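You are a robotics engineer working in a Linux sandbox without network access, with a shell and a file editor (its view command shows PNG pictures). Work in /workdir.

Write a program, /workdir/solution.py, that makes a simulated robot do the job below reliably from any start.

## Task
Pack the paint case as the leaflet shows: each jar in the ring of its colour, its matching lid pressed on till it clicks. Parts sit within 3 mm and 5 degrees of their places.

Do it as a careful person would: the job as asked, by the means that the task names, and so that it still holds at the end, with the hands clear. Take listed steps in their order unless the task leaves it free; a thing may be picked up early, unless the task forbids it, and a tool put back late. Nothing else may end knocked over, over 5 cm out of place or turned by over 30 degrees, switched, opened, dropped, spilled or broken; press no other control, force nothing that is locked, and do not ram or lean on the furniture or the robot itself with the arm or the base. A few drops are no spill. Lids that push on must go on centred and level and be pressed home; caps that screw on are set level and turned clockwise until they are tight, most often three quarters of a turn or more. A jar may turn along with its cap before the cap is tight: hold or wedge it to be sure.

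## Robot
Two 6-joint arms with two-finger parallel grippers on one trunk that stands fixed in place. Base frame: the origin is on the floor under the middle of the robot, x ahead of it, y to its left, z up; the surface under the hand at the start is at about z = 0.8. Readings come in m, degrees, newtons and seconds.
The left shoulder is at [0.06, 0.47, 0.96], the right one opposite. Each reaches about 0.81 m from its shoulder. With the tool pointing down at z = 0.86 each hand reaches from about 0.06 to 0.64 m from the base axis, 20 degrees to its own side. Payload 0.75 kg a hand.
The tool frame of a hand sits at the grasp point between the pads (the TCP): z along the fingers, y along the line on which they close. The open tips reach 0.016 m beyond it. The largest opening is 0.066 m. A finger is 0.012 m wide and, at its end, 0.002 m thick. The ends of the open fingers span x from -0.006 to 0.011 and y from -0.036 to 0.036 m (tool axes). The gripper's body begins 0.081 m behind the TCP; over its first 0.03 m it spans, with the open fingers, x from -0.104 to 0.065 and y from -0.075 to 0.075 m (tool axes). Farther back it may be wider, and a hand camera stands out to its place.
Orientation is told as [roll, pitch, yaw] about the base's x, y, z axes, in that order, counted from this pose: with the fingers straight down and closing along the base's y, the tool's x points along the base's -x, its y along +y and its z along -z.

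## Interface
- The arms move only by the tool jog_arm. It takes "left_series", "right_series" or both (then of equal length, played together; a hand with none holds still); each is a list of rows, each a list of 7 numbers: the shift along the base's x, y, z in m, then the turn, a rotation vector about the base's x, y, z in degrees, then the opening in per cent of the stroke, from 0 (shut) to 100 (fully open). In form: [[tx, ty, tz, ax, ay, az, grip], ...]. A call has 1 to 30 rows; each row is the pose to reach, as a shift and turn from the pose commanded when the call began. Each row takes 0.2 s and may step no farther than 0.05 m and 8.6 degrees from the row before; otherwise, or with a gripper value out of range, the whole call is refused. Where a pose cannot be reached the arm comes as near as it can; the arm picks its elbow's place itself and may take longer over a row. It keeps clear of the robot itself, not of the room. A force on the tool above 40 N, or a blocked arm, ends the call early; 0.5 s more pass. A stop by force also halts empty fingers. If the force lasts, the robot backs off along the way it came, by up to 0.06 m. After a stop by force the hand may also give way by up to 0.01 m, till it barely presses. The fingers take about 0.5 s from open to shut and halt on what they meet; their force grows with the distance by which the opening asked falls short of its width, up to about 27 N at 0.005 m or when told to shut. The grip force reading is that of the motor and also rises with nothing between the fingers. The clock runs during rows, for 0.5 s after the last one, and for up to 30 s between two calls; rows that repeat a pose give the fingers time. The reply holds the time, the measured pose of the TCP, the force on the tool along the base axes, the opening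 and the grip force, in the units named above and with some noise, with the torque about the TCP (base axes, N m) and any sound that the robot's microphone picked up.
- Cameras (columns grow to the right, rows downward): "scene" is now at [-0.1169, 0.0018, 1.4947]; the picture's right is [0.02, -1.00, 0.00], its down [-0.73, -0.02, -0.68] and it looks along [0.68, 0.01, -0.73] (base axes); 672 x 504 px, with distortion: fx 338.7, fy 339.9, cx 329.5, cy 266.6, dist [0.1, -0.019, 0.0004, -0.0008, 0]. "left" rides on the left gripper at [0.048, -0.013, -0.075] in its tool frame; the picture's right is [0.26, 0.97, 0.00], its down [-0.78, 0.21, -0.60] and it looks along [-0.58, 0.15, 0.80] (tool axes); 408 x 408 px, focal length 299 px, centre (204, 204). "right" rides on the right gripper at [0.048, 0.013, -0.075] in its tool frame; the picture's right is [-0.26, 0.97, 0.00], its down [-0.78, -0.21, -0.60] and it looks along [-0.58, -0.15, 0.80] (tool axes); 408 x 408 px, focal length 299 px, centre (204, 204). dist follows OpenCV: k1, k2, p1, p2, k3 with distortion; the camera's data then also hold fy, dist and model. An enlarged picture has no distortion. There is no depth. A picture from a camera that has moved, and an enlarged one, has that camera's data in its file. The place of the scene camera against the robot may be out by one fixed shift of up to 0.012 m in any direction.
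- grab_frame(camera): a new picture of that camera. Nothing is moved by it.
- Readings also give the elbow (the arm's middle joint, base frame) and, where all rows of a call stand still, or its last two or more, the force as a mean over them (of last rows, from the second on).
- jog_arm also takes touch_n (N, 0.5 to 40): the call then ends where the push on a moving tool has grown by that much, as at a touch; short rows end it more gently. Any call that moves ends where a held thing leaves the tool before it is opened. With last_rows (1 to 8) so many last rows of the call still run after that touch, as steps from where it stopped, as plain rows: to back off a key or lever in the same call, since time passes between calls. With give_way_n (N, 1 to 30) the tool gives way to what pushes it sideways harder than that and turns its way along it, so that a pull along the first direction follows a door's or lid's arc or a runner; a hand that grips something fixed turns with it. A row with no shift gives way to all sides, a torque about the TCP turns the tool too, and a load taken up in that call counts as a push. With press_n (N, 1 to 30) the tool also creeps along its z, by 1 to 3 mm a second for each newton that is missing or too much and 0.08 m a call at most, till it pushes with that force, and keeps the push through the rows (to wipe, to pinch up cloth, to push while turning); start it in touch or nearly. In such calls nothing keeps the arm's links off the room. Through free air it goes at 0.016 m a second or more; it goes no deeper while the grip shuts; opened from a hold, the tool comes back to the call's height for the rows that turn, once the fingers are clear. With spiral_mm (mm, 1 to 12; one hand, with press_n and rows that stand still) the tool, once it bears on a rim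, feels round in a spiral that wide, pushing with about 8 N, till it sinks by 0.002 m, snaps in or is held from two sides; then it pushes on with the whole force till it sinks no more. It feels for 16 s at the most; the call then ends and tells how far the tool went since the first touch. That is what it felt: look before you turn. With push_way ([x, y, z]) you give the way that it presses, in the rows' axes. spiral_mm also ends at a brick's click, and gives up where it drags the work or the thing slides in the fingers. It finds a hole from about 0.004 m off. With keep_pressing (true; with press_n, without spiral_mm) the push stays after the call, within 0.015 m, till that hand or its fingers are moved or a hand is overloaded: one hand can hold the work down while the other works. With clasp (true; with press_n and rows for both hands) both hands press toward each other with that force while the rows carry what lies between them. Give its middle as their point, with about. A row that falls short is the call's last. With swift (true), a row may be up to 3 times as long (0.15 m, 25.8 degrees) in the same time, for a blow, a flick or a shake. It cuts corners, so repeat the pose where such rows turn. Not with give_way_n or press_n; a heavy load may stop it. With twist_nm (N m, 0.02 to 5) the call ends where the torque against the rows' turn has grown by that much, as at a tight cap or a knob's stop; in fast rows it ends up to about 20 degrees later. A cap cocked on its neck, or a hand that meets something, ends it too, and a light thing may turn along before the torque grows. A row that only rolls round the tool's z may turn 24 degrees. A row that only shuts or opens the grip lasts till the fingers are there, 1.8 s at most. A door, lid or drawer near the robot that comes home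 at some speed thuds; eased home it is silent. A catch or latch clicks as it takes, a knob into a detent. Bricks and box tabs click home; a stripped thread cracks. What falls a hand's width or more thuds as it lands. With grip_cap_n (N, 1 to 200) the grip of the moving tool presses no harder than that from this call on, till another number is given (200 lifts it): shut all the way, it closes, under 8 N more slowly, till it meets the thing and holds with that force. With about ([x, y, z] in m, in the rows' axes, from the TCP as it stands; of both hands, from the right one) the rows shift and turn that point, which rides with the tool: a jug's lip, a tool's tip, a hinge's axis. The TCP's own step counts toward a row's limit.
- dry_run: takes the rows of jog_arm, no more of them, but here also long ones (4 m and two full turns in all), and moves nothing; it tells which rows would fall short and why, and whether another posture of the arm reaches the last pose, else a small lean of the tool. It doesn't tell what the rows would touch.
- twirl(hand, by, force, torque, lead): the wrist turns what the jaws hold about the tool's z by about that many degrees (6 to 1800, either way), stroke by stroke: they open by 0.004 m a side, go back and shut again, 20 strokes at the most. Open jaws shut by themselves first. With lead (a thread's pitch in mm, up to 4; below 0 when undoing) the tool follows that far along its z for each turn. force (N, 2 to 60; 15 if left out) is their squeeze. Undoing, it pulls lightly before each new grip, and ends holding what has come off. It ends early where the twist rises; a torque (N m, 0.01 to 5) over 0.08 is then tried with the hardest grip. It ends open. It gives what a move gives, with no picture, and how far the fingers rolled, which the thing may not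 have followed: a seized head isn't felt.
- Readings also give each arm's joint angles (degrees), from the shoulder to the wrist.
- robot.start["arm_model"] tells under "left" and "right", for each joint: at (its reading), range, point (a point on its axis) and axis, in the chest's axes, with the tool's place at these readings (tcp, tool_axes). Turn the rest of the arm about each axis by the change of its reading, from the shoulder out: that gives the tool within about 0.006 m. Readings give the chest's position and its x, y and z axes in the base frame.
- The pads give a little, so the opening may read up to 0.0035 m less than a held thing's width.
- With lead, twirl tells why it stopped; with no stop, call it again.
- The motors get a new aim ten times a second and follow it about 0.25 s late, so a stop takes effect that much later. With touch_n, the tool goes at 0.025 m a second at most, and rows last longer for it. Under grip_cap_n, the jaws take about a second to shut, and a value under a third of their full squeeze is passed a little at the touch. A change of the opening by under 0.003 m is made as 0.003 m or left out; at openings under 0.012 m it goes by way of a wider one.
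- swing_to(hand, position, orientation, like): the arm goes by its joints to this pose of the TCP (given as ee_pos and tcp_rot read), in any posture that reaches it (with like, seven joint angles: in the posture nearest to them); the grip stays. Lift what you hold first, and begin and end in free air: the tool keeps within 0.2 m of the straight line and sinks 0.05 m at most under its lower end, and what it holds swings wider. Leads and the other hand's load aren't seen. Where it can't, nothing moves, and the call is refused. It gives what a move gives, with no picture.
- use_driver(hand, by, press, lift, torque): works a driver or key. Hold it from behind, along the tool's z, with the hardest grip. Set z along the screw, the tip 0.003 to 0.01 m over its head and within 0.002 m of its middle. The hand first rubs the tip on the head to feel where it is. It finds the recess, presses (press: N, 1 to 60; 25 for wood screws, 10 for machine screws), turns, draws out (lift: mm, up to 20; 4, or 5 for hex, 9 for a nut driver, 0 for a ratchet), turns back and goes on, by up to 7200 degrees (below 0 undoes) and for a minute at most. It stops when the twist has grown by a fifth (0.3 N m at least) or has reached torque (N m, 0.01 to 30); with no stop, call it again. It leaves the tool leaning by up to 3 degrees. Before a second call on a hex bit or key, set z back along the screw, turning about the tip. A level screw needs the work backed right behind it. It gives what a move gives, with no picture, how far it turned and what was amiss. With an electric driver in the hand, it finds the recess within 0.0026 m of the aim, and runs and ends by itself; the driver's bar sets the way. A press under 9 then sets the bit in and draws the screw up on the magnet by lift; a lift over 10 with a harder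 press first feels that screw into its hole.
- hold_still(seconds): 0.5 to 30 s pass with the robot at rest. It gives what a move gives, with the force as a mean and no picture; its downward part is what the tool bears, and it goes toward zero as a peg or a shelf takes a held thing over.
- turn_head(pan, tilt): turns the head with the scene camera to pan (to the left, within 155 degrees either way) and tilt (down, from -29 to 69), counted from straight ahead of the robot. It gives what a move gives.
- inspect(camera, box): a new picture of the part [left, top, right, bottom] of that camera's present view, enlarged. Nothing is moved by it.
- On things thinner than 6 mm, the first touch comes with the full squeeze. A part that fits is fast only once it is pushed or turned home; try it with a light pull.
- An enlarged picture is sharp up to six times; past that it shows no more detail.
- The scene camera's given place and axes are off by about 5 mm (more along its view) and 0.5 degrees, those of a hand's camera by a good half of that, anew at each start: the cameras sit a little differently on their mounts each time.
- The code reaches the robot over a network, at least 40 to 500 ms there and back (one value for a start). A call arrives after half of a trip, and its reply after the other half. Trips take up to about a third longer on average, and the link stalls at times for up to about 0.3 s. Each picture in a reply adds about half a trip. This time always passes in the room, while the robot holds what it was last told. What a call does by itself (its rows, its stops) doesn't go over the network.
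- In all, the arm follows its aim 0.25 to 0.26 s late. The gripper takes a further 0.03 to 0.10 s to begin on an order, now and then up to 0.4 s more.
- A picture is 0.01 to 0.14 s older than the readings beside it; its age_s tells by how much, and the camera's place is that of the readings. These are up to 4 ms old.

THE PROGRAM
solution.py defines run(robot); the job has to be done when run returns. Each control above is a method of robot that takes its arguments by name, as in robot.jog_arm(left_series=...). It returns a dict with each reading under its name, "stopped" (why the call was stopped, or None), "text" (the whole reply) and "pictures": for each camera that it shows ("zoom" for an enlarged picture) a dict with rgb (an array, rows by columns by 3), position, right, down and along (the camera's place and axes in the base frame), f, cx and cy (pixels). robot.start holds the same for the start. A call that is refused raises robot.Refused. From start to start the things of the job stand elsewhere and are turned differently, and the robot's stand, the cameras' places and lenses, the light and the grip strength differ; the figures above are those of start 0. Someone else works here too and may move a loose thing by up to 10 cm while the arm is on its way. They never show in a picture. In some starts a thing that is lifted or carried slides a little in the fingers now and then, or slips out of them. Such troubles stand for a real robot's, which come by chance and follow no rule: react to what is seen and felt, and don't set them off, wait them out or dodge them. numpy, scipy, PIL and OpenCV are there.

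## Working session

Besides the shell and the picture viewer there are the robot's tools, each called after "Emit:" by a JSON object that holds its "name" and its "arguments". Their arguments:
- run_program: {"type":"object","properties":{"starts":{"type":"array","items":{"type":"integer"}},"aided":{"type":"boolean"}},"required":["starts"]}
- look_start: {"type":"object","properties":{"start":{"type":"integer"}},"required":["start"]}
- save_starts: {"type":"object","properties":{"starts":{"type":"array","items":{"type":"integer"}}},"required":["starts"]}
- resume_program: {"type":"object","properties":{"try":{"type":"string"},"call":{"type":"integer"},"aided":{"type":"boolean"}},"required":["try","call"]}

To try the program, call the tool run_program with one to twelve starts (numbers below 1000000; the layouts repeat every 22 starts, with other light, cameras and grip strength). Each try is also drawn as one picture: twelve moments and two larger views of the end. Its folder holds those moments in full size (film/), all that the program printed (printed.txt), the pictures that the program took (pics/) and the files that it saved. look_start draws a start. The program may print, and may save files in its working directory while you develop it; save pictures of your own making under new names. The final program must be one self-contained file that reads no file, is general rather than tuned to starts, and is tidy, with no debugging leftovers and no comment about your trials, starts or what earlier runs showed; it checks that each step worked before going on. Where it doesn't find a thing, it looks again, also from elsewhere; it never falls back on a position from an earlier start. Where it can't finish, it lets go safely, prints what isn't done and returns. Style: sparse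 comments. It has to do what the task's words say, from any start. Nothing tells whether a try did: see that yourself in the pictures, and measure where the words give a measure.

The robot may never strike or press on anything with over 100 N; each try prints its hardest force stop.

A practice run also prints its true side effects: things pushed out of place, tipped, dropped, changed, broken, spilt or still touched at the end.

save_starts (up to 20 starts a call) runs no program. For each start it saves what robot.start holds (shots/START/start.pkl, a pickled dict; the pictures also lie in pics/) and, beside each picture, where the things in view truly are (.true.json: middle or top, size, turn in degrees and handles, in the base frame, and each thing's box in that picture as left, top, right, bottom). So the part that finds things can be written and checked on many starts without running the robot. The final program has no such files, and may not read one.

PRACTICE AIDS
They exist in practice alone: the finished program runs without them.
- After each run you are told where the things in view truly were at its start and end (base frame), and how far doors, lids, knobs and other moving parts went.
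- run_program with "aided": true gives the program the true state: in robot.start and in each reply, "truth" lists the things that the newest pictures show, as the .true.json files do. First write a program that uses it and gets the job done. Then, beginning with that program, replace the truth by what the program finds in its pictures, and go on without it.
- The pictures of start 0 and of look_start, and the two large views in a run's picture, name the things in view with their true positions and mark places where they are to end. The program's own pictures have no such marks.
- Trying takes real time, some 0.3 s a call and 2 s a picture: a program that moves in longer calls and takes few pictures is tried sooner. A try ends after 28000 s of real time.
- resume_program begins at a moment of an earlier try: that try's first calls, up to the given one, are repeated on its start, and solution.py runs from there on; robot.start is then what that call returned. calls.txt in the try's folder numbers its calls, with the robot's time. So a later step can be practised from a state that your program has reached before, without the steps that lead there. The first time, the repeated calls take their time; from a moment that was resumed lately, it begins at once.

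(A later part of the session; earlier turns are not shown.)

```bash
cd /workdir; cat src/f_arm.py src/h_plan.py
```

```text
# ---------------------------------------------------------------- arms

DOWN = np.diag([-1.0, 1.0, -1.0])
RANGES = np.array([(-175, 175), (-104, 70), (2, 178), (-175, 175), (-105, 126), (-175, 175)]) * DEG
UPPER, FORE, WRIST = np.hypot(.06, .3), .3, .1997
CROOK = np.arctan2(.06, .3)
STRETCH = .597
OPEN = .066
STIFFNESS = np.array([43, 265, 227, 22, 37, 10])
FLEX = spread(.4 * MM, .2 * DEG)


def pointing(yaw, lean=0.0):
    return rz(yaw) @ ry(-lean) @ DOWN


def chain(side, q):
    """The frames of the six joints and the tool's."""
    steps = ((rz(side * q[0]), (.06, -.47 * side, .96)), (ry(q[1]), (0, 0, 0)), (ry(q[2]), (.06, 0, .3)),
             (rz(side * q[3]), (0, 0, FORE)), (ry(q[4]), (0, 0, 0)), (rz(side * q[5]), (0, 0, 0)),
             (None, (0, 0, WRIST)))
    return list(itertools.accumulate((pose(*step) for step in steps), np.matmul))


def solve(side, T):
    """Joint angles for tool poses, elbow up and wrist bent down, and the span from shoulder to wrist."""
    R = T[..., :3, :3]
    x, y, h = np.moveaxis(T[..., :3, 3] - WRIST * R[..., 2] - (.06, -.47 * side, .96), -1, 0)
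    waist, span = np.arctan2(y, x), np.sqrt(x ** 2 + y ** 2 + h ** 2)
    reach = np.minimum(span, STRETCH + .006)
    bend = np.arccos(np.clip((reach ** 2 - UPPER ** 2 - FORE ** 2) / (2 * UPPER * FORE), -1, 1))
    upper = np.arccos(np.clip(h / reach, -1, 1)) - np.arctan2(FORE * np.sin(bend), UPPER + FORE * np.cos(bend))
    cw, sw, cp, sp = np.cos(waist), np.sin(waist), np.cos(upper + bend), np.sin(upper + bend)
    back = np.stack([cw * cp, sw * cp, -sp, -sw, cw, 0 * cw, cw * sp, sw * sp, cp], -1).reshape(R.shape)
    M = back @ R
    return np.stack([side * waist, upper - CROOK, bend + CROOK, side * np.arctan2(M[..., 1, 2], M[..., 0, 2]),
                     np.arccos(np.clip(M[..., 2, 2], -1, 1)), side * np.arctan2(M[..., 2, 1], -M[..., 2, 0])], -1), span


class Arm:
    """One arm. Joint angles are as read; poses are where the tool is believed truly to be."""

    def __init__(self, robot, name, belief):
        self.robot, self.name, self.belief = robot, name, belief
        self.side = -1 if name == 'left' else 1
        self.base = Part(belief, np.eye(4), spread(1 * MM, .1 * DEG))
        self.errors = Part(belief, np.eye(4), spread(1.5 * DEG, 1.5 * DEG))
        self.flex = Part(belief, np.eye(4), FLEX)
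        self.q, self.width, self.grip = None, OPEN, OPEN
        self.load, self.hold, self.tries, self.clicked = None, None, 0, False
        self.read(robot.start)
        mount = inv(chain(self.side, self.q)[-1]) @ camera_pose(robot.start['pictures'][name])
        self.mount = Part(belief, mount, spread(np.array([2, 2, 4]) * MM, .3 * DEG))
        self.band = np.array([.07, .75, .35, .15, .14, .05]) * DEG
        self.slack, self.aim = np.zeros(6), self.q

    def read(self, reply):
        roll, pitch, yaw = np.array(reply[self.name + '_tcp_rot']) * DEG
        self.width = reply[self.name + '_width']
        self.clicked |= any(sound in reply.get('text', '') for sound in ('snap', 'click'))
        self.note(pose(rz(yaw) @ ry(pitch) @ rx(roll) @ DOWN, reply[self.name + '_ee_pos']))

    def note(self, reading):
        q = solve(self.side, reading)[0]
        if self.q is not None:
            moved = np.linalg.norm(q - self.q) / DEG
            keep = np.exp(-moved / 40)
            self.flex.value = twist(untwist(self.flex.value) * keep)
            self.flex.fade(keep, FLEX * (1 - keep ** 2))
            self.errors.loosen(.008 * DEG * moved ** .5, .008 * DEG * moved ** .5)
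        self.q = q

    def links(self, q):
        return [self.base.value @ F for F in chain(self.side, q + untwist(self.errors.value))]

    def at(self, q):
        return self.links(q)[-1] @ self.flex.value

    @property
    def pose(self):
        return self.at(self.q)

    def frame(self):
        *joints, T = self.links(self.q)
        J = self.base.after(self.belief.origin())[1]
        axes = np.array([F[:3, 1] if i in (1, 2, 4) else F[:3, 2] * self.side for i, F in enumerate(joints)])
        J[:, self.errors.span] = np.c_[np.cross([F[:3, 3] for F in joints], axes), axes].T
        return self.flex.after((T, J))

    def solve(self, T):
        q, span = solve(self.side, inv(self.base.value) @ T @ inv(self.flex.value))
        return q - untwist(self.errors.value), span

    def line(self, A, B, step):
        n = int(np.ceil(max(gap(A, B)[0] / step, gap(A, B)[1] / (200 * step), 1)))
        return list(self.solve(np.array([between(A, B, (k + 1) / n) for k in range(n)]))[0])

    def jog(self, aims):
        """Commands joint angles, a row each; returns the reply of the last call made."""
        reply = None
        for first in range(0, len(aims), 30):
            start, rows = chain(self.side, self.aim)[-1], []
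            for q in aims[first:first + 30]:
                T = chain(self.side, q)[-1]
                rows.append(np.r_[T[:3, 3] - start[:3, 3], rotvec(T[:3, :3] @ start[:3, :3].T) / DEG,
                                  np.clip(100 * self.grip / OPEN, 0, 100)].tolist())
            reply = self.robot.jog_arm(**{self.name + '_series': rows})
            self.aim = q
            self.read(reply)
            if reply['stopped']:
                self.anchor(0 * self.slack)
                break
        return reply

    def anchor(self, slack):
        self.slack, self.aim = slack, self.q + slack

    def follow(self, path, free=True):
        """Leads the joints along a path, each ahead by its friction. In free air, a miss is put down to the aim."""
        aims, last, before = [], self.aim - self.slack, self.aim
        gain = .6 + .4 * ramp(np.linalg.norm(path[-1] - last), 0, 20 * DEG)
        for q in path:
            self.slack = np.clip(self.slack + 8 * (q - last), -self.band, self.band)
            shift, turn = gap(*(chain(self.side, a)[-1] for a in (before, q + self.slack)))
            n = int(np.ceil(max(shift / .042, turn / (7.5 * DEG), 1)))
            aims += [before + (q + self.slack - before) * (k + 1) / n for k in range(n)]
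            last, before = q, aims[-1]
        reply = self.jog(aims)
        if reply['stopped']:
            raise Trouble(f'the {self.name} arm was stopped: {reply["stopped"]}')
        if free:
            self.aim = self.aim + gain * (self.q + self.slack - self.aim)

    def straight(self, T, step=10 * MM, free=True):
        self.follow(self.line(self.at(self.aim - self.slack), T, step), free)

    def run_up(self, T, way, length):
        """A path to a pose along a way, which draws back first so that each joint arrives from a known side."""
        start = shifted(T, -way * length)
        first, q = self.solve(start)[0], self.solve(T)[0]
        sign = np.where(q - first + [0, .1 * DEG, 0, 0, 0, 0] < 0, -1, 1)
        back = first - sign * np.array([.3, .25, .3, .6, .6, .6]) * DEG
        return [back, back, first] + self.line(start, T, max(2.5 * MM, length / 6))

    def give(self, force):
        """How far the joints' aims must lead for the tool to press straight down with this force."""
        J = self.frame()[1][:, self.errors.span]
        torque = -force * (J[:3] + np.cross(J[3:].T, carry(self.pose, PINCH)).T)[2]
        return torque / STIFFNESS + np.clip(4 * torque / STIFFNESS, -self.band, self.band)

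    def squeeze(self, width):
        self.grip = np.clip(width, 0, OPEN)
        self.jog([self.aim] * 2)

    def grips(self, width):
        """Shuts the fingers on a thing of this width and tells if they have met one."""
        self.squeeze(width - 10 * MM)
        return abs(self.width + 1.2 * MM - width) <= 3 * MM

    def screens(self, own):
        """The shapes by which the arm hides things, from its own camera or from another."""
        links, T = self.links(self.q), self.pose
        bones = [pose(aligning(UP, unit(links[i + 1][:3, 3] - links[i][:3, 3])), links[i][:3, 3]) for i in (1, 2)]
        return [(finger_shape(self.width), T, -.8 * MM)] + (
            [] if own else [(HAND_SHAPE, T, -3 * MM)] + [(LINK_SHAPE, B, 0) for B in bones])


# ---------------------------------------------------------------- planning

NEVER, BLOCKED, HANDOVER, CROWDED, RELAY = 1e3, 70, 8, 6, 3
TAKE, LET_GO, PASSING = 6 * MM, 4 * MM, 28 * MM
LEANS = np.array([0] + [sign * a for a in (8, 16, 24, 32, 40, 48, 56, 70, 80, 90, 100, 112) for sign in (1, -1)]) * DEG


class Terrain:
    """The heights of what stands on the table, widened by three margins."""
    CELL, LAYER, CORNER, CELLS = 2 * MM, 15 * MM, np.array([0, -.9]), np.array([480, 900])

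    def __init__(self, clouds):
        z = np.zeros(self.CELLS, np.float32)
        for X in clouds:
            np.maximum.at(z, self.cell(X), X[:, 2])
        self.tight, self.wide, self.far = (
            cv2.dilate(z, cv2.getStructuringElement(cv2.MORPH_ELLIPSE if n > 3 else cv2.MORPH_RECT, (n, n)))
            for n in (3, 9, 25))

    def cell(self, X):
        ij = ((X[..., :2] - self.CORNER) / self.CELL).astype(int)
        return tuple(np.moveaxis(np.clip(ij, 0, self.CELLS - 1), -1, 0))

    def depth(self):
        """For each layer of height, how far sideways a cell lies inside what stands there."""
        return np.array([cv2.distanceTransform((self.wide > TABLE + k * self.LAYER).astype(np.uint8), cv2.DIST_L2, 3)
                         for k in range(8)]) * self.CELL

    def shortfall(self, X):
        """How much higher these points would have to be to clear all that stands near them."""
        return (np.maximum(self.far[self.cell(X)], TABLE + .03) - X[..., 2]).max()

    def cost(self, T, width, ground):
        """How badly the gripper crowds things at these poses."""
        P = hand_points(width)
        X = P @ T[:, :3, :3].transpose(0, 2, 1) + T[:, None, :3, 3]
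        cell, z, body = self.cell(X), X[..., 2], P[:, 2] < -.065
        hard = np.where(body, self.wide[cell] + 3 * MM, self.tight[cell]) - z
        layer = np.clip((z - TABLE) / self.LAYER, 0, 7).astype(int)
        hard = np.minimum(hard, self.depth[(layer, *cell)] - 5 * MM * ~body)
        soft = np.where(body, self.far[cell] + 12 * MM, self.wide[cell] + 2 * MM) - z
        low = (ground + np.where(body, 12 * MM, 1 * MM) - z).max(1)
        return (ramp(soft.max(1), 0, 10 * MM) * 1.5 + ramp(low, -1.5 * MM, 0) * .3 + (low > 0) * NEVER
                + (hard.max(1) > 0) * (CROWDED + 1000 * hard.max(1)))


def strain(arm, T):
    """How awkward these tool poses are for an arm."""
    q, span = arm.solve(T)
    inside = ((q > RANGES[:, 0] + 5 * DEG) & (q < RANGES[:, 1] - 5 * DEG)).all(-1)
    ok = inside & (span < STRETCH - .002) & (span > .22) & (q[..., 4] > 10 * DEG) & (abs(q[..., 3]) < 130 * DEG)
    lean = np.arccos(np.clip(-T[..., 2, 2], -1, 1))
    return (NEVER * ~ok + 1.5 * ramp(span, .545, STRETCH) ** 2 + 2 * ramp(q[..., 4], 35 * DEG, 10 * DEG) ** 2
            + .3 * (q[..., 5] / np.pi) ** 2 + (q[..., 5] / np.pi) ** 8 + .4 * (lean / (30 * DEG)) ** 2)


def backed(T, distance):
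    return shifted(T, -T[..., :3, 2] * distance)


def spins(thing):
    n = thing.turns or 36
    return np.array([pose(rz(2 * np.pi * k / n)) for k in range(n)])


def levelled(thing, B):
    """A round thing's pose, turned about its axis so that its y lies level."""
    return B if thing.turns or tilt(B) < DEG else B @ pose(rz(heading(B[2])))


def ground_under(thing, B):
    """How high the wood beside a resting thing may be: one that leans does so on a board's edge."""
    lowest = carry(B, thing.shape.cloud)[:, 2].min()
    return lowest - 2 * MM if thing.kind == 'divider' else lowest + (BOARD - MM) * (tilt(B) > 7 * DEG)


class Grasp:
    """A way to hold a thing, but for a turn about the thing's axis."""

    def __init__(self, along, height, width, penalty, lean, frame):
        R = pointing(0, lean)
        self.tool = frame @ pose(R, np.array([along, 0, height]) * MM - R @ PINCH)
        self.width = width * MM
        self.cost = penalty + .3 * min(abs(lean) / (30 * DEG), 2) ** 2


def ease(arm, T, opening, terrain, ground):
    """The cost of bringing the gripper to each of these poses."""
    cost = np.maximum(strain(arm, T), strain(arm, raised(backed(T, 25 * MM), 20 * MM)) - .5) + 3 * T[..., 2, 1] ** 2
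    ok = cost < NEVER
    if ok.any():
        cost[ok] += terrain.cost(T[ok], min(opening, OPEN), ground)
    return cost


def reluctance(thing, T):
    """The cost of turning the tool in a way that has gone wrong with this thing before."""
    return sum(1.2 * ramp((T[..., :3, :3] * S[:3, :3]).sum((-2, -1)), 2.2, 3) for S in thing.shunned[-3:])


def rate(arm, thing, B, margin, terrain):
    """The cost of each grasp, in each of its spins, of a thing that rests at B; and the tool's poses."""
    tools = levelled(thing, B) @ spins(thing) @ np.array([g.tool for g in thing.grips])[:, None]
    widths, costs = np.array([g.width for g in thing.grips]), np.zeros(tools.shape[:2])
    for width in set(widths):
        costs[widths == width] = ease(arm, tools[widths == width], width + 2 * margin, terrain, ground_under(thing, B))
    return costs + reluctance(thing, tools), tools


def best_stop(arm, stops, terrain):
    """Of some poses with their tolls, the cheapest for the thing as it is held: its cost, number and spin."""
    thing = arm.load
    opening, total = arm.width + 2 * LET_GO, np.zeros((len(stops), len(spins(thing))))
    for k, (B, toll) in enumerate(stops):
        T = B @ spins(thing) @ inv(thing.value)
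        total[k] = toll + reluctance(thing, T) + ease(arm, T, opening, terrain, ground_under(thing, B) - 1.5 * MM)
    stop, spin = np.unravel_index(total.argmin(), total.shape)
    return total.min(), stop, spins(thing)[spin]


class Route:
    """The cheapest way for a thing to the first of some stops; at the others it may be set down and taken anew."""

    def __init__(self, arms, thing, stops, terrain):
        self.arms, self.thing, self.stops, self.terrain = arms, thing, stops, terrain
        self.own = np.array([g.cost for g in thing.grips])
        rates = np.array([[rate(arm, thing, B, LET_GO, terrain)[0].min(1) for arm in arms] for B, _ in stops])
        tolls = np.array([toll for _, toll in stops])
        self.resting = np.where(np.arange(len(stops)) == 0, 0, np.inf)
        for _ in range(4):
            self.held = (rates + self.resting[:, None, None]).min(0)
            self.resting[1:] = (tolls + (rates + self.own + self.held).min((1, 2)))[1:]
        self.by_hand = (self.own + self.held).min() + HANDOVER if thing.kind == 'divider' else np.inf
        self.held = np.minimum(self.held, self.by_hand)

    def start(self):
        """The cost of the whole way from where the thing rests, the arm that takes it and the grasp's number."""
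        total = self.own + self.held + [rate(arm, self.thing, self.thing.pose, TAKE, self.terrain)[0].min(1)
                                        for arm in self.arms]
        a, g = np.unravel_index(total.argmin(), total.shape)
        return total.min(), self.arms[a], g

    def next_stop(self, arm):
        return best_stop(arm, [(B, rest) for (B, _), rest in zip(self.stops, self.resting)], self.terrain)

    def meeting(self, giver, taker):
        """A pose in the air at which the thing can change hands, and the taker's tool in the thing's frame."""
        thing, hold = self.thing, inv(self.thing.value)
        places = np.array([pose(rz(yaw * DEG) @ ry(pitch * DEG) @ rx(roll * DEG), (x, y, TABLE + .19))
                           for yaw in range(0, 360, 15) for pitch in (-15, 0, 15) for roll in (-45, -25, 0, 25, 45)
                           for x in (.32, .4) for y in (-.05, .05)])
        giving = ease(giver, places @ hold, OPEN, self.terrain, TABLE + .1)
        places, giving = places[giving < CROWDED], giving[giving < CROWDED]
        hand, found = KDTree(carry(hold, hand_points(giver.width + 2 * TAKE))), []
        for grasp, onward in zip(thing.grips, self.own + self.held[self.arms.index(taker)]):
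            for tool in spins(thing) @ grasp.tool:
                clear = hand.query(carry(tool, hand_points(PASSING)))[0].min()
                if clear > 24 * MM and grasp.width < PASSING:
                    costs = (giving + ease(taker, places @ tool, PASSING, self.terrain, TABLE + .1)
                             + reluctance(thing, places @ tool) + onward + 2 * ramp(clear, 45 * MM, 24 * MM))
                    found += [(costs[k], places[k], tool) for k in np.argsort(costs)[:1] if costs[k] < BLOCKED]
        if not found:
            raise Trouble(f'the {thing.name} cannot be handed over')
        return min(found, key=lambda f: f[0])[1:]
```

```bash
cd /workdir; cat src/i_cell.py
```

```text
# ---------------------------------------------------------------- looking and moving

def grasps(*rows, frame=pose()):
    return [Grasp(*row, lean, frame) for row in rows for lean in LEANS]


def rest_doubt(T, shift):
    """How well the pose of a thing is known that has been seen resting, upright or not."""
    lean = (1.5 if tilt(T) < 5 * DEG else 9) * DEG
    A = adjoint(pose(T[:3, :3].T))
    return A @ spread([shift, shift, 4 * MM], [lean, lean, 5 * DEG]) @ A.T


class Cell:
    """The robot and what it knows of the table."""

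    def __init__(self, robot):
        self.robot, self.belief = robot, Belief()
        self.arms = [Arm(robot, name, self.belief) for name in ('left', 'right')]
        self.head = Part(self.belief, np.eye(4), spread(8 * MM, .4 * DEG))
        self.gains = {camera: np.ones(3) for camera in [None] + self.arms}
        self.overview, self.map, self.things = None, None, {}
        self.case = self.add('case', case_shape())
        self.add('mill', mill_shape())
        self.add('rack', rack_shape())
        self.add('muller', muller_shape(), 0, grasps((0, 59, 28.4, 0), (0, 38, 22, 1.5), (0, 6.5, 45.2, 2)))
        self.add('bottle', bottle_shape(), 0, grasps((0, 76, 21.6, 0), (0, 40, 42.6, 1)))
        self.add('soap', soap_shape(), 4, grasps((0, 48, 42, 0), (0, 32, 42, .5)))
        self.add('cup', cup_shape(), 0, grasps((0, 48, 45.6, 0), (0, 32, 45, .5)))
        edgewise = [g for side in (-1, 1) for g in grasps((22, 3.4, 40, 3), (-22, 3.4, 40, 3), (45, 4.4, 40, 3.5),
                                                          frame=pose(rx(side * np.pi / 2), UP * 20 * MM))]
        for name, length, *look in (('dark divider', 141, 'walnut', 'walnut', False),
                                    ('pale divider', 125, 'birch', 'lit birch', True)):
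            self.add(name, divider_shape(length, *look), 2,
                     grasps((37.5 - length / 2, 28, 6, 0), (-18, 28, 6, .4), (25, 28, 6, .8)) + edgewise)
        colours = sorted(RINGS, key=lambda c: c in ('white', 'black'))
        for colour in colours:
            self.add(colour + ' jar', jar_shape(colour), 0, grasps((0, 27, 36, 0), (0, 31, 36, .3), (0, 13, 36, .6)))
        for colour in colours:
            self.add(colour + ' lid', lid_shape(colour), 0, grasps((0, 6.5, 38, 0), (0, 8, 38, .2), (0, 9.5, 38, .6)))

    def add(self, name, *details):
        self.things[name] = Thing(self.belief, name, *details)
        return self.things[name]

    def other(self, arm):
        return self.arms[arm is self.arms[0]]

    def known(self, but=None):
        return [t for t in self.things.values() if t.known and t is not but]

    def terrain(self, *but):
        standing = [t for t in self.things.values() if t.holder not in self.arms and t not in but]
        clouds = [carry(B, t.shape.cloud) for t in standing for B in ([t.pose] if t.known else t.hints[:1])]
        return Terrain(clouds + [X for t in but for X in t.bumps])

    def eye(self, pic):
        return pic.arm.mount.after(pic.arm.frame()) if pic.arm else self.head.after(self.belief.origin())

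    def picture(self, shots, arm=None):
        return Picture(shots, self.gains[arm], arm)

    def balance(self, pic):
        """Sets a camera's colour balance by the case's grey insert."""
        T = inv(self.eye(pic)[0]) @ self.case.pose
        uv, paint, _ = self.sight(pic, self.case, T).skin(T, 9999)
        if (paint == PAINT['grey']).sum() > 40:
            self.gains[pic.arm] *= GREY / np.median(sample(pic.rgb, uv[paint == PAINT['grey']]), 0)

    def hand_picture(self, arm):
        arm.flex.loosen(.2 * MM, .03 * DEG)
        return self.picture([self.robot.grab_frame(camera=arm.name)['pictures'][arm.name]], arm)

    def pixel(self, X):
        """Where points lie in the scene camera's whole, distorted picture."""
        view, X = self.overview, carry(inv(self.head.value), np.atleast_2d(X))
        K = np.array([[view['f'], 0, view['cx']], [0, view.get('fy', view['f']), view['cy']], [0, 0, 1]])
        return cv2.projectPoints(X, np.zeros(3), np.zeros(3), K, np.array(view.get('dist', [0.0] * 5)))[0][:, 0]

    def zoom(self, uv):
        size = np.array(self.overview['rgb'].shape[1::-1])
        half = size / 2 * np.clip((np.ptp(uv, axis=0) / size).max(), 1 / 6, 1)
        middle = np.clip((uv.min(0) + uv.max(0)) / 2, half, size - half)
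        return self.robot.inspect(camera='scene', box=np.r_[middle - half, middle + half].tolist())['pictures']['zoom']

    def scene_picture(self, point, reach):
        around = reach * np.array([[.7, 0, 0], [-.7, 0, 0], [0, 1, 0], [0, -1, 0]])
        return self.picture([self.zoom(self.pixel(point + around))])

    def hands(self, pic):
        return [screen for arm in self.arms for screen in arm.screens(arm is pic.arm)]

    def sight(self, pic, thing, T):
        back = inv(self.eye(pic)[0])
        screens = [(shape, back @ S, slack) for shape, S, slack in self.hands(pic)]
        centre = carry(T, thing.shape.middle)
        for other in self.known(thing):
            S = back @ other.pose
            X = carry(S, other.shape.middle)
            aside = np.linalg.norm(X - centre * np.clip(X @ centre / (centre @ centre), 0, 1))
            if aside < thing.shape.radius + other.shape.radius:
                near = other is self.case or other.holder is thing or thing.holder is other.holder is self.case
                screens.append((other.shape, S, .3 * MM if near else -.7 * MM))
        return Sight(pic, thing.shape, back[:3, 2], screens)

    def observe(self, pic, *things):
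        """Refines things in a picture. For each: True if it is there, False if not, None if it is out of sight."""
        verdicts = []
        for thing in things:
            if pic.arm and thing.holder is pic.arm:
                self.check_swing(pic, thing)
            T, H, S = self.belief.relate(self.eye(pic), thing.frame())
            sight = self.sight(pic, thing, T)
            edges = sight.outline(T)[0]
            if len(edges) < 22 or edges[:, 11].sum() < 8:
                verdicts.append(None)
                continue
            d, info, share = sight.locate(T, S)
            odd = d @ np.linalg.solve(S, d) > 20
            held_down = thing.holder is self.case and (thing.fast or any(arm.load for arm in self.arms))
            if (share < .68 or odd) and not held_down:
                slip = self.slip(thing)
                slender = thing.kind == 'divider' and share < .6 and not (thing.holder and thing.holder is pic.arm)
                wide = sight.locate(T, S + slip, asides=np.array([-17, -8, 8, 17] * slender) * MM)
                if wide[2] > share + (-.03 if odd else .12) and sight.painted(T @ twist(wide[0])) > .3:
                    thing.fade(1, slip)
                    S, (d, info, share) = S + slip, wide
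            familiar = (thing.checked or thing is self.case) and d @ np.linalg.solve(S, d) < 5
            least = .46 if thing.name == 'pale divider' and not thing.holder else .3  # it has the table's colour
            there = (share > (.5 if familiar else .7)
                     or share > least and sight.painted(T @ twist(d), shaded=thing.holder in self.arms) > .28)
            if there:
                blur, depth = .12 * MM / thing.shape.radius, np.r_[inv(T)[:3, 3], 0, 0, 0]
                self.belief.learn(H, S, d, info, spread(.12 * MM, blur) + 3 * blur ** 2 * np.outer(depth, depth))
            trace(self, pic, thing, sight, T, d, S, share, there)
            verdicts.append(there)
        return verdicts

    def check_swing(self, pic, thing):
        """Notices if a held thing has swung far round between the fingers."""
        held, pinch, found = thing.value, pose(None, PINCH), []
        for angle in np.r_[0, np.arange(-100, 101, 20)] * DEG:
            thing.value = pinch @ pose(ry(angle)) @ inv(pinch) @ held
            found.append(self.judge(pic, thing, thing.pose))
            if found[0][0] > .5 * found[0][1]:
                break
        thing.value = held
        merit, most, B = max(found, key=lambda f: f[0])
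        note(self, 'swing', thing, pic.arm, found)
        if merit > max(found[0][0] + .15, .55 * most):
            thing.value = inv(pic.arm.pose) @ B
            thing.fade(0, self.slip(thing) * .5 ** 2)

    def slip(self, thing):
        """How far a thing may have been shifted unnoticed and still be recognised."""
        if thing.holder in self.arms:
            A = adjoint(inv(thing.value) @ pose(None, PINCH))
            return A @ spread(np.array([3, .5, 4]) * MM, np.array([2, 9, 2]) * DEG) @ A.T
        if thing.kind == 'divider' and thing.upright:
            return spread(4 * MM, np.array([.5, 1.5, 6]) * DEG)
        return spread(4 * MM, 6 * DEG) if thing.grips else spread([5 * MM, 5 * MM, 0], [0, 0, 1.5 * DEG])

    def taken(self, pic, but):
        """At half size, the parts of a picture that show known things."""
        mask, back = np.zeros(pic.coarse.shape[:2], np.float32), inv(self.eye(pic)[0])
        for other in self.known(but):
            X = carry(back @ other.pose, other.shape.cloud)
            if other.grips and X[:, 2].min() > .02:
                cv2.fillConvexPoly(mask, cv2.convexHull((pic.project(X) / 2).astype(np.int32)), 1)
        return mask

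    def search(self, pic, thing):
        """Looks for a thing all over a picture. What a hand's camera finds is checked in the view from above."""
        case, stray = self.case.pose, self.straying(thing)
        near, far = (-.14, .15) if thing.last is None else (-.21, .22)
        u, v = np.mgrid[-.63:.64:.07, near:far if thing.grips else .3:.07].reshape(2, -1)
        search = Search(pic, self.eye(pic)[0], thing.shape, self.taken(pic, thing), stray, self.ground)
        poses = search.candidates(carry(case, np.c_[u, v, 0 * u])[:, :2], *postures(thing, heading(case[:, 0])))
        found, poses, middle = [], poses + thing.hints, pose(None, thing.shape.middle)
        poses += [B @ middle @ pose(rx(np.pi)) @ inv(middle) for B in poses if tilt(B) > 65 * DEG]
        for B in poses:
            merit, _, B = self.judge(pic, thing, B)
            if pic.arm and merit > .2:
                second, weight, _ = self.judge(self.map, thing, B)
                merit = (merit + second) / (1 + weight)
            found.append((merit - .03 * tilt(B) ** .5 - .3 * self.clashes(thing, B) - stray(B), B))
        found.sort(key=lambda f: -f[0])
        trace_search(self, thing, found, pic)
        if not pic.arm:
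            thing.hints = [B for merit, B in found[:4] if merit > .2]
        for merit, B in found[:1]:
            if merit > (.42 if thing.grips else .25):
                thing.put(B, rest_doubt(B, 3 * MM), self.case if self.in_case(B[:2, 3]) else None)
                if not self.observe(pic, thing)[0]:
                    thing.holder, thing.known = None, False
                elif pic.arm:
                    self.observe(self.map, thing)
                thing.checked = bool(pic.arm)
        return thing.known

    def judge(self, pic, thing, B):
        """The merit of a pose for a thing in a picture, the most that its view allows, and that pose refined."""
        eye, shape = self.eye(pic)[0], thing.shape
        T = inv(eye) @ B
        sight = self.sight(pic, thing, T)
        if len(sight.outline(T)[0]) < 22:
            return 0, 0, B
        held = thing.holder in self.arms
        d, _, share = sight.locate(T, self.slip(thing) if held else rest_doubt(B, (3 if pic.arm else 2) * MM), np.inf)
        T = T @ twist(d)
        shown = len(sight.outline(T, 9999)[0]) / max(len(Sight(pic, shape, UP).outline(T, 9999)[0]), 1)
        most = pic.holds(pic.project(carry(T, shape.cloud))).mean() ** .5 * shown ** .35
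        merit = most * share * sight.painted(T, held) ** .5 * (1 - .5 * shape.round * sight.spilt(T))
        if thing.name == 'cup' and tilt(eye @ T) > 40 * DEG and not held:
            merit *= 1 - .4 * sight.reversed(T)
        return merit, most, eye @ T

    def in_case(self, xy):
        return (abs(carry(inv(self.case.pose), np.r_[xy, TABLE])[:2]) < self.case.shape.hi[:2]).all()

    def ground(self, xy):
        if not self.in_case(xy):
            return TABLE + BOARD / 2
        return TABLE + (INSERT if carry(inv(self.case.pose), np.r_[xy, TABLE])[0] < 28 * MM else FLOOR) * MM

    def straying(self, thing):
        """How unlikely a place is for a thing: it is expected where it was, or else near its like."""
        like = [t.pose[:2, 3] for t in self.known(thing) if t.kind == thing.kind and not t.holder]
        near = [thing.last] if thing.last is not None else like if thing.grips else []
        reach = .06 if thing.kind == 'divider' else .15

        def stray(B):
            xy = B[:2, 3]
            away = min((ramp(np.linalg.norm(xy - other), reach, 3 * reach) for other in near), default=0)
            away += ramp(np.linalg.norm(xy - self.case.pose[:2, 3]), .58, .72)
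            refuted = sum(np.linalg.norm(xy - other) < max(15 * MM, thing.shape.hi[0] / 2) for other in thing.refuted)
            return .2 * away + .08 * min(refuted, 2) + self.in_case(xy) * (.08 if thing.handled else .3)
        return stray

    def clashes(self, thing, B):
        X = carry(B, thing.shape.middle)
        return any((abs(carry(inv(t.pose), X) - t.shape.middle) < (t.shape.hi - t.shape.lo) / 2 - 3 * MM).all()
                   for t in self.known(thing) if t is not self.case)

    def survey(self):
        """Takes the whole table in one sharp picture, the map."""
        for arm in self.arms:
            self.park(arm)
        width = self.overview['rgb'].shape[1]
        far, near = self.pixel([(.78, 0, TABLE + .05), (.2, 0, TABLE)])[:, 1]
        us, vs = np.linspace(18, width - 18, 5), np.linspace(far, near, 3)
        self.draw_map([self.zoom(np.array([[us[i] - 4, vs[k] - 4], [us[i + 1] + 4, vs[k + 1] + 4]]))
                       for i in range(4) for k in range(2)])

    def draw_map(self, shots):
        self.map = None  # two maps at once would take too much memory
        self.map = self.picture(shots)

    def find_case(self):
        self.case.loosen([1 * MM, 1 * MM, 0], [0, 0, .3 * DEG])
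        if not (self.case.known and self.observe(self.map, self.case)[0]):
            rough = find_rings(self.map, self.eye(self.map)[0])
            self.case.put(rough, spread([8 * MM, 8 * MM, .3 * MM], [.001, .001, .03]))
            self.case.known = bool(self.observe(self.map, self.case)[0])
        return self.case.known

    def take_stock(self, anew=True):
        """Checks the known things in the map and looks for the others."""
        if anew:
            self.survey()
        if not self.find_case():
            raise Trouble('the case is not to be seen')
        for thing in self.known(self.case):
            if not thing.holder and self.observe(self.map, thing)[0] is False:
                thing.forget()
        for thing in 2 * list(self.things.values()):
            if not thing.known:
                self.search(self.map, thing)

    def calibrate(self, pic):
        """Finds where a hand's camera sits from the open fingers in its picture."""
        arm = pic.arm
        T, H, S = self.belief.relate(self.eye(pic), arm.frame())
        sight = Sight(pic, finger_shape(arm.width), self.eye(pic)[0][2, :3])
        d, info, share = sight.locate(T, S, np.inf)
        if share > .4:
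            self.belief.learn(H, S, d, info, spread(.3 * MM, .1 * DEG))

    def travel(self, arm, T):
        """Takes the hand over everything to a pose."""
        A, terrain = arm.pose, self.terrain()
        P = hand_points(max(arm.width, arm.grip))
        if arm.load:
            P = np.vstack([P, carry(arm.load.value, arm.load.shape.cloud[::3])])
        for rise in np.arange(0, .2, .015):
            z = min(A[2, 3], T[2, 3]) + rise
            A2, T2 = raised(A, max(z - A[2, 3], 0)), raised(T, max(z - T[2, 3], 0))
            qa, qb = arm.solve(A2)[0], arm.solve(T2)[0]
            n = int(np.ceil(max(gap(A2, T2)[0] / .028, abs(qb - qa).max() / (6 * DEG)))) + 2
            s = np.arange(1, n + 1) / n
            across = [qa + (qb - qa) * k for k in s - .1 * np.sin(2 * np.pi * s)]
            X = np.array([carry(arm.at(q), P) for q in [qa] + across])
            if terrain.shortfall(X) < -14 * MM:
                break
        up = arm.line(A, A2, .02) if A2[2, 3] > A[2, 3] else []
        down = arm.line(T2, T, .015) if T2[2, 3] > T[2, 3] else []
        arm.follow(up + across + down)

    def hover(self, arm, T):
        """Takes the empty hand to a pose, or as far above it as is safe."""
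        short = self.terrain().shortfall(carry(T, hand_points(arm.grip)))
        self.travel(arm, raised(T, max(short + 10 * MM, 0)))

    def view(self, arm, point, yaw):
        """A picture of a point by a hand's camera, if possible with the hand turned to yaw."""
        yaws = np.arange(-180, 180, 15) * DEG
        sight = carry(arm.mount.value, UP * .27)
        turns = [pointing(a, lean * DEG) for lean in (0, 12, 24) for a in yaws]
        T = np.array([pose(R, point - R @ sight) for R in turns])
        if not arm.load:
            arm.grip = OPEN
        self.hover(arm, T[np.argmin(strain(arm, T) + np.tile(wrap(yaws - yaw) ** 2, 3))])
        return self.hand_picture(arm)

    def roughness(self, xy, radius):
        """How little a spot looked like bare, level wood in the last picture of the table, from 0 to 1."""
        offsets = np.mgrid[-1:1:21j, -1:1:21j].reshape(2, -1).T
        P = xy + offsets[np.hypot(*offsets.T) <= 1] * radius
        uv = self.map.project(carry(inv(self.head.value), np.c_[P, np.full(len(P), TABLE + BOARD / 2)]))
        hsv = self.map.colour(uv)
        dark, bright = np.percentile(hsv[:, 2], [3, 97])
        return max(ramp(dark / (bright + 1e-6), .82, .62), ramp(likeness(hsv, PAINT['wood']).mean(), .9, .7))

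    def park(self, arm):
        home = pose(pointing(0), (.3, -.5 * arm.side, 1.12))
        if gap(arm.pose, home)[0] > .05:
            self.travel(arm, home)
```

```bash
cd /workdir; sed -n 1,330p src/j_job.py
```

```text
# ---------------------------------------------------------------- the job

STEPS = [['pale divider'], ['dark divider'], ['muller'], ['bottle'], ['cup'], ['soap'],
         [c + ' jar' for c in RINGS], [c + ' lid' for c in RINGS]]
LID_SEAT = 37
# Heights above its place at which a part can catch on the way down, in mm.
CATCHES = {'pale divider': [RIM - FLOOR], 'dark divider': [40, RIM - FLOOR, 20], 'tool': [40],
           'jar': [INSERT - FLOOR], 'lid': [46 - LID_SEAT]}


class Lost(Trouble):
    """A thing is not where it was believed to be."""


class Aim:
    """Where to try next to get a thing in, given where it has caught so far."""
    GRID = np.mgrid[-16:17, -16:17].reshape(2, -1).T * .25 * MM

    def __init__(self, place, play):
        self.place, self.play, self.drift = place, play, np.zeros(2)
        away = np.hypot(*self.GRID.T) / MM
        self.odds = np.exp(-away ** 2) + .15 * np.exp(-(away / 2.5) ** 2)

    def at(self, height):
        return shifted(self.place(), np.r_[self.GRID[self.odds.argmax()] - self.drift, height])

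    def missed(self, B):
        miss = (B - self.place())[:2, 3]
        self.drift = np.clip(self.drift + .3 * (miss - self.GRID[self.odds.argmax()]), -MM, MM)
        self.odds = self.odds * (1 - .8 * np.exp(-((self.GRID - miss) ** 2).sum(1) / self.play ** 2))


class Packer(Cell):
    def __init__(self, robot):
        super().__init__(robot)
        self.route, self.origin, self.outlook, self.leeway = None, None, 0, 1.9 * MM
        self.mishaps = Trouble, robot.Refused, ValueError, IndexError, cv2.error

    def jar_of(self, thing):
        return [self.things[thing.name.replace('lid', 'jar')]] if thing.kind == 'lid' else []

    def mate(self, thing):
        """The part in the case that a thing has to fit onto, if any."""
        mates = [self.things['pale divider']] if thing.name == 'dark divider' else self.jar_of(thing)
        return [t for t in mates if t.holder is self.case]

    def goal(self, thing):
        """Where a thing belongs. It goes by its mate, once that stands in the case."""
        word = thing.name.split()[0]
        xy = (CROSSING, 0) if thing.kind == 'divider' else BAYS.get(word) or RINGS[word]
        place = np.r_[xy, FLOOR + LID_SEAT * (thing.kind == 'lid')] * MM
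        for mate in self.mate(thing):
            off = carry(mate.value, UP * mate.shape.hi[2] * .9)[:2] - place[:2]
            share, most = (1, 1.2 * MM) if thing.kind == 'lid' else (.7, .6 * MM)
            place[:2] += np.clip(share * off, -most, most)
        return self.case.pose @ pose(rz(np.pi / 2 * (word == 'dark')), place)

    def misfit(self, thing):
        """How far a thing is from its place: sideways, upward and in angle."""
        E = inv(self.goal(thing)) @ thing.pose
        shift = carry(E, thing.shape.middle) - thing.shape.middle
        yaw = wrap(heading(E[:, 0]) * thing.turns) / max(thing.turns, 1)
        return np.hypot(*shift[:2]), shift[2], np.hypot(tilt(E), yaw)

    def placed(self, thing):
        if not thing.known or thing.holder in self.arms:
            return False
        aside, above, askew = self.misfit(thing)
        if thing.kind == 'lid':
            return aside < 3 * MM and above < 6 * MM and askew < 9 * DEG
        return (aside < (self.leeway if thing.kind == 'tool' else 2.6 * MM)
                and above < (3 if thing.kind == 'divider' else 5) * MM and askew < 4.5 * DEG)

    def done(self, thing):
        if thing.kind == 'lid':
            return thing.fast and thing.known and self.misfit(thing)[0] < 8 * MM
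        return thing.fast or self.placed(thing)

    def snap(self, lid, clicked):
        for thing in [lid] + self.jar_of(lid):
            thing.fast = clicked

    # ------------------------------------------------------------ looking

    def begin(self):
        for arm in self.arms:
            self.calibrate(self.picture([self.robot.start['pictures'][arm.name]], arm))
            self.park(arm)
        for tilt_down in (50, 56, 44):
            self.aim_head(0, tilt_down)
            self.survey()
            if self.find_case():
                break
        else:
            raise Trouble('the case was not found')
        self.balance(self.map)
        self.draw_map(self.map.shots)
        self.take_stock(anew=False)
        for arm in self.arms:
            self.get_bearings(arm)
        for thing in self.things.values():
            if thing.grips and (not thing.known or self.doubtful(thing)):
                self.attempt(self.seek, thing)

    def aim_head(self, pan, tilt_down):
        self.robot.turn_head(pan=pan, tilt=tilt_down)
        self.overview = self.robot.grab_frame(camera='scene')['pictures']['scene']
        self.head.reset(camera_pose(self.overview), spread(8 * MM, .4 * DEG))

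    def get_bearings(self, arm):
        """Learns the errors of an arm from views of the case."""
        sightings = 0
        for yaw in (15, 65, 40, -10, 90):
            point = carry(self.case.pose, np.array([-40 + 20 * arm.side, 0, INSERT]) * MM)
            pic = self.view(arm, point, arm.side * yaw * DEG)
            sightings += bool(self.observe(pic, self.case)[0])
            if sightings == 2:
                self.balance(pic)
                return self.park(arm)
        raise Trouble(f'the {arm.name} camera does not show the case')

    def lose(self, thing):
        """Forgets where a thing is; if it was near its place, it may well be in it."""
        near = gap(thing.pose, self.goal(thing))[0] < .08
        thing.forget()
        thing.hints = [self.goal(thing)] * int(near)

    def doubtful(self, thing):
        return not thing.checked and (not thing.upright or thing.last is not None)

    def seek(self, thing):
        """Looks for a thing with the hands' cameras: where it seems to be, where it was, and along the table."""
        if thing.known:
            thing.hints, thing.holder, thing.known = [thing.pose] + thing.hints, None, False
        stray, spots = self.straying(thing), []
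        along = [self.case.pose @ pose(None, (u, v, 0)) for u in (-.27, .25, -.42, .38, 0) for v in (-.06, .07)]
        likely = [B[:2, 3] for B in thing.hints] + ([] if thing.last is None else [thing.last])
        for xy in likely + [B[:2, 3] for B in sorted(along, key=stray)]:
            if all(np.linalg.norm(xy - other) > 50 * MM for other in spots):
                spots.append(xy)
        for xy in spots[:1] + spots:
            arm = self.arms[int(xy[1] < 0)]
            self.park(self.other(arm))
            self.outlook = (self.outlook + 50) % 110
            if self.search(self.view(arm, np.r_[xy, TABLE + .02], arm.side * (self.outlook - 30) * DEG), thing):
                return
        thing.refuted += [B[:2, 3] for B in thing.hints[:1]]
        raise Lost(f'the {thing.name} was not found')

    def look(self, arm, thing, scene=True):
        """Checks the case and a thing in or over it, with the hand's camera and from above."""
        things = [self.case] + [mate for mate in self.mate(thing) if thing.holder is arm] + [thing]
        self.case.loosen([.2 * MM, .2 * MM, 0], [0, 0, .05 * DEG])
        if thing.holder is arm:
            thing.fade(1, self.slip(thing) * .1 ** 2)
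        verdicts = [self.observe(self.hand_picture(arm), *things)]
        if scene or not all(verdicts[0]):
            verdicts.append(self.observe(self.scene_picture(thing.pose[:3, 3], .11), *things))
        if not any(v[0] for v in verdicts):
            raise Lost('the case is not where it was')
        if not any(v[-1] for v in verdicts):
            if thing.holder is not arm:
                self.lose(thing)
            raise Lost(f'the {thing.name} is not to be seen')

    # ------------------------------------------------------------ taking

    def plan(self, thing):
        terrain = self.terrain(thing, *self.jar_of(thing))
        stops = [(self.goal(thing), 0)]
        route = Route(self.arms, thing, stops, terrain)
        held = thing.holder in self.arms
        if thing.kind != 'divider' and (route.next_stop(thing.holder) if held else route.start())[0] > RELAY + 1:
            if not held:
                self.survey()
            spots = self.spare_spots(thing, terrain, tilt(thing.pose) > 40 * DEG)
            route = Route(self.arms, thing, stops + spots, terrain)
        return route

    def spare_spots(self, thing, terrain, lying):
        """Poses on free wood in which a thing can be set down for a while, each with its cost."""
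        reach = thing.shape.hi[0] + (12 if lying else 8) * MM
        u, v = np.mgrid[-.5:.51:.02, -.135:.1:.015].reshape(2, -1)
        outside = (abs(u) > .17 + reach) | (abs(v) > .085 + reach)
        rim = reach * np.array([rz(a)[0] for a in np.arange(12) * np.pi / 6])
        free = [(self.roughness(X[:2], reach + 6 * MM) + 2 * (terrain.far[terrain.cell(X + rim)] > 0).mean(), X[:2])
                for X in carry(self.case.pose, np.c_[u, v, 0 * u][outside])
                if not terrain.wide[terrain.cell(X + rim)].any()]
        spots = []
        for rough, xy in sorted(free, key=lambda f: f[0]):
            if rough < 1 and all(np.linalg.norm(xy - other) > 45 * MM for _, other in spots):
                spots.append((rough, xy))
        turns = [rz(heading(self.case.pose[:, 0]) + k * np.pi / 6) for k in range(3 if thing.turns else 1)]
        turns += [rz(k * np.pi / 4) @ rx(np.pi / 2) for k in range(8 * lying)]
        return [(resting(thing.shape, R, xy, TABLE), RELAY + rough) for rough, xy in spots[:30] for R in turns]

    def sight_for_grasp(self, arm, thing, number):
        """Sees a thing with the hand's camera and gives the tool's pose for a grasp of it."""
        pic = self.hand_picture(arm)
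        near = [t for t in self.known(thing) if t.grips and not t.holder and gap(t.pose, thing.pose)[0] < .075]
        thing.fade(1, self.slip(thing) * .2 ** 2)
        if not self.observe(pic, thing, *near)[0]:
            thing.shunned.append(arm.pose)
            thing.forget(refuted=not thing.checked)
            raise Lost(f'the {thing.name} is not where it was')
        if thing.upright:
            pivot = pose(None, thing.shape.middle * (1.8 if thing.kind == 'divider' else 1))
            thing.value = thing.value @ pivot @ pose(aligning(UP, thing.pose[2, :3])) @ inv(pivot)
        costs, tools = rate(arm, thing, thing.pose, TAKE, self.terrain(thing, *self.jar_of(thing)))
        turns = np.array([gap(T, arm.pose)[1] for T in tools[number]])
        spin = np.argmin(costs[number] + 3 * turns)
        if costs[number, spin] > NEVER or turns[spin] > 45 * DEG:
            raise Trouble(f'the {thing.name} has to be taken in another way')
        return tools[number, spin]

    def fetch(self, thing):
        self.route = self.plan(thing)
        cost, arm, number = self.route.start()
        grasp = thing.grips[number]
        note(self, 'fetch', thing, arm, cost, grasp)
        if cost > 2 * CROWDED and not thing.checked:
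            return self.seek(thing)
        if cost > BLOCKED:
            thing.forget(refuted=True)
            raise Lost(f'the {thing.name} is out of reach')
        self.park(self.other(arm))
        costs, tools = rate(arm, thing, thing.pose, TAKE, self.route.terrain)
        arm.grip = min(grasp.width + 2 * TAKE, OPEN)
        self.hover(arm, backed(tools[number, costs[number].argmin()], 60 * MM))
        arm.straight(backed(self.sight_for_grasp(arm, thing, number), 28 * MM))
        T = self.sight_for_grasp(arm, thing, number)
        for short in (18, 6):
            arm.straight(backed(T, short * MM), 5 * MM)
        arm.straight(T, 2 * MM, free=False)
        note(self, 'grasp', thing, arm, T)
        if (T - arm.pose)[:3, 3] @ T[:3, 2] > 5.5 * MM and len(thing.bumps) < 4:
            thing.bumps.append(carry(arm.pose, hand_points(arm.width)[:16]))
            thing.loosen(2 * MM, 3 * DEG)
            raise Trouble(f'something is in the way of the fingers at the {thing.name}')
        if not arm.grips(grasp.width):
            empty = arm.width < arm.grip + 1.5 * MM
            arm.squeeze(grasp.width + 2 * TAKE)
            thing.shunned.append(T)
            if empty:
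                thing.forget(refuted=True)
                raise Lost(f'the fingers found no {thing.name}')
            thing.loosen(3 * MM, 5 * DEG)
            raise Trouble(f'the fingers did not close well on the {thing.name}')
        self.origin = T @ inv(grasp.tool)
        overhung = not thing.holder and self.route.terrain.far[self.route.terrain.cell(T[:3, 3])] > TABLE + .098
        self.take(arm, thing, self.origin)
        arm.straight(raised(backed(arm.pose, 30 * MM), 15 * MM) if overhung else raised(arm.pose, 45 * MM), 5 * MM)
        self.check_hold(arm)
        thing.bumps = []
        thing.fade(1, self.slip(thing) * .3 ** 2)
        self.observe(self.hand_picture(arm), thing)

    def take(self, arm, thing, B):
        thing.put(B, spread(1 * MM, 1.2 * DEG), arm)
        thing.handled, thing.fast = True, False
        arm.load, arm.hold, arm.tries = thing, arm.width, 0
        arm.anchor(arm.slack)

    def hand_over(self, giver):
        """Passes a divider to the other hand, which takes it by its faces."""
        thing, taker = giver.load, self.other(giver)
        B, tool = self.route.meeting(giver, taker)
        note(self, 'meeting', thing, giver, B, tool)
        self.travel(giver, B @ inv(thing.value))
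        self.check_hold(giver)
        taker.grip = PASSING
        self.travel(taker, backed(thing.pose @ tool, 60 * MM))
        try:
            for short in (30, 15, 0):
                if not self.observe(self.hand_picture(taker), thing)[0]:
                    raise Trouble(f'the {taker.name} camera does not show the {thing.name}')
                taker.straight(backed(thing.pose @ tool, short * MM), 5 * MM)
            if not taker.grips(2 * thing.shape.hi[1]):
                raise Trouble(f'the {taker.name} hand has missed the {thing.name}')
            giver.load = None
            self.take(taker, thing, taker.pose @ inv(tool))
        finally:
            thing.shunned += [taker.pose] * (not taker.load)
            empty = giver if taker.load else taker
            empty.squeeze(empty.width + 3 * TAKE)
            empty.anchor(empty.slack)
            empty.straight(backed(empty.pose, 60 * MM), 6 * MM)
            self.park(empty)
        self.check_hold(taker)
        thing.fade(1, self.slip(thing) * .3 ** 2)
        self.observe(self.hand_picture(taker), thing)

    def check_hold(self, arm):
        thing = arm.load
        if arm.width < max(arm.hold - 6 * MM, arm.grip + 1.5 * MM):
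            arm.load = None
            self.lose(thing)
            raise Lost(f'the {thing.name} has slipped from the fingers')

    # ------------------------------------------------------------ putting

    def deliver(self, arm):
        thing = arm.load
        cost, stop, spin = self.route.next_stop(arm)
        if cost > NEVER or stop == 0 and cost > RELAY + 2:
            self.route = self.plan(thing)
            cost, stop, spin = self.route.next_stop(arm)
        note(self, 'deliver', thing, arm, cost, stop)
        arm.tries += 1
        if cost > self.route.by_hand:
            self.hand_over(arm)
        elif cost > NEVER or arm.tries > 3 and thing.kind != 'divider':
            self.put_aside(arm)
            raise Trouble(f'the {thing.name} has to be taken in another way')
        elif stop == 0:
            self.insert(arm, lambda: self.goal(thing) @ spin)
        else:
            self.set_down(arm, self.route.stops[stop][0] @ spin)

    def carry_to(self, arm, B, step=2.5 * MM, free=False):
        """Moves the held thing straight to a pose; returns how far above that it stays."""
        arm.straight(B @ inv(arm.load.value), step, free)
        self.check_hold(arm)
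        return arm.load.pose[2, 3] - B[2, 3]

    def arrive(self, arm, B):
        arm.follow(arm.run_up(B @ inv(arm.load.value), -UP, 8 * MM))
        self.check_hold(arm)
```

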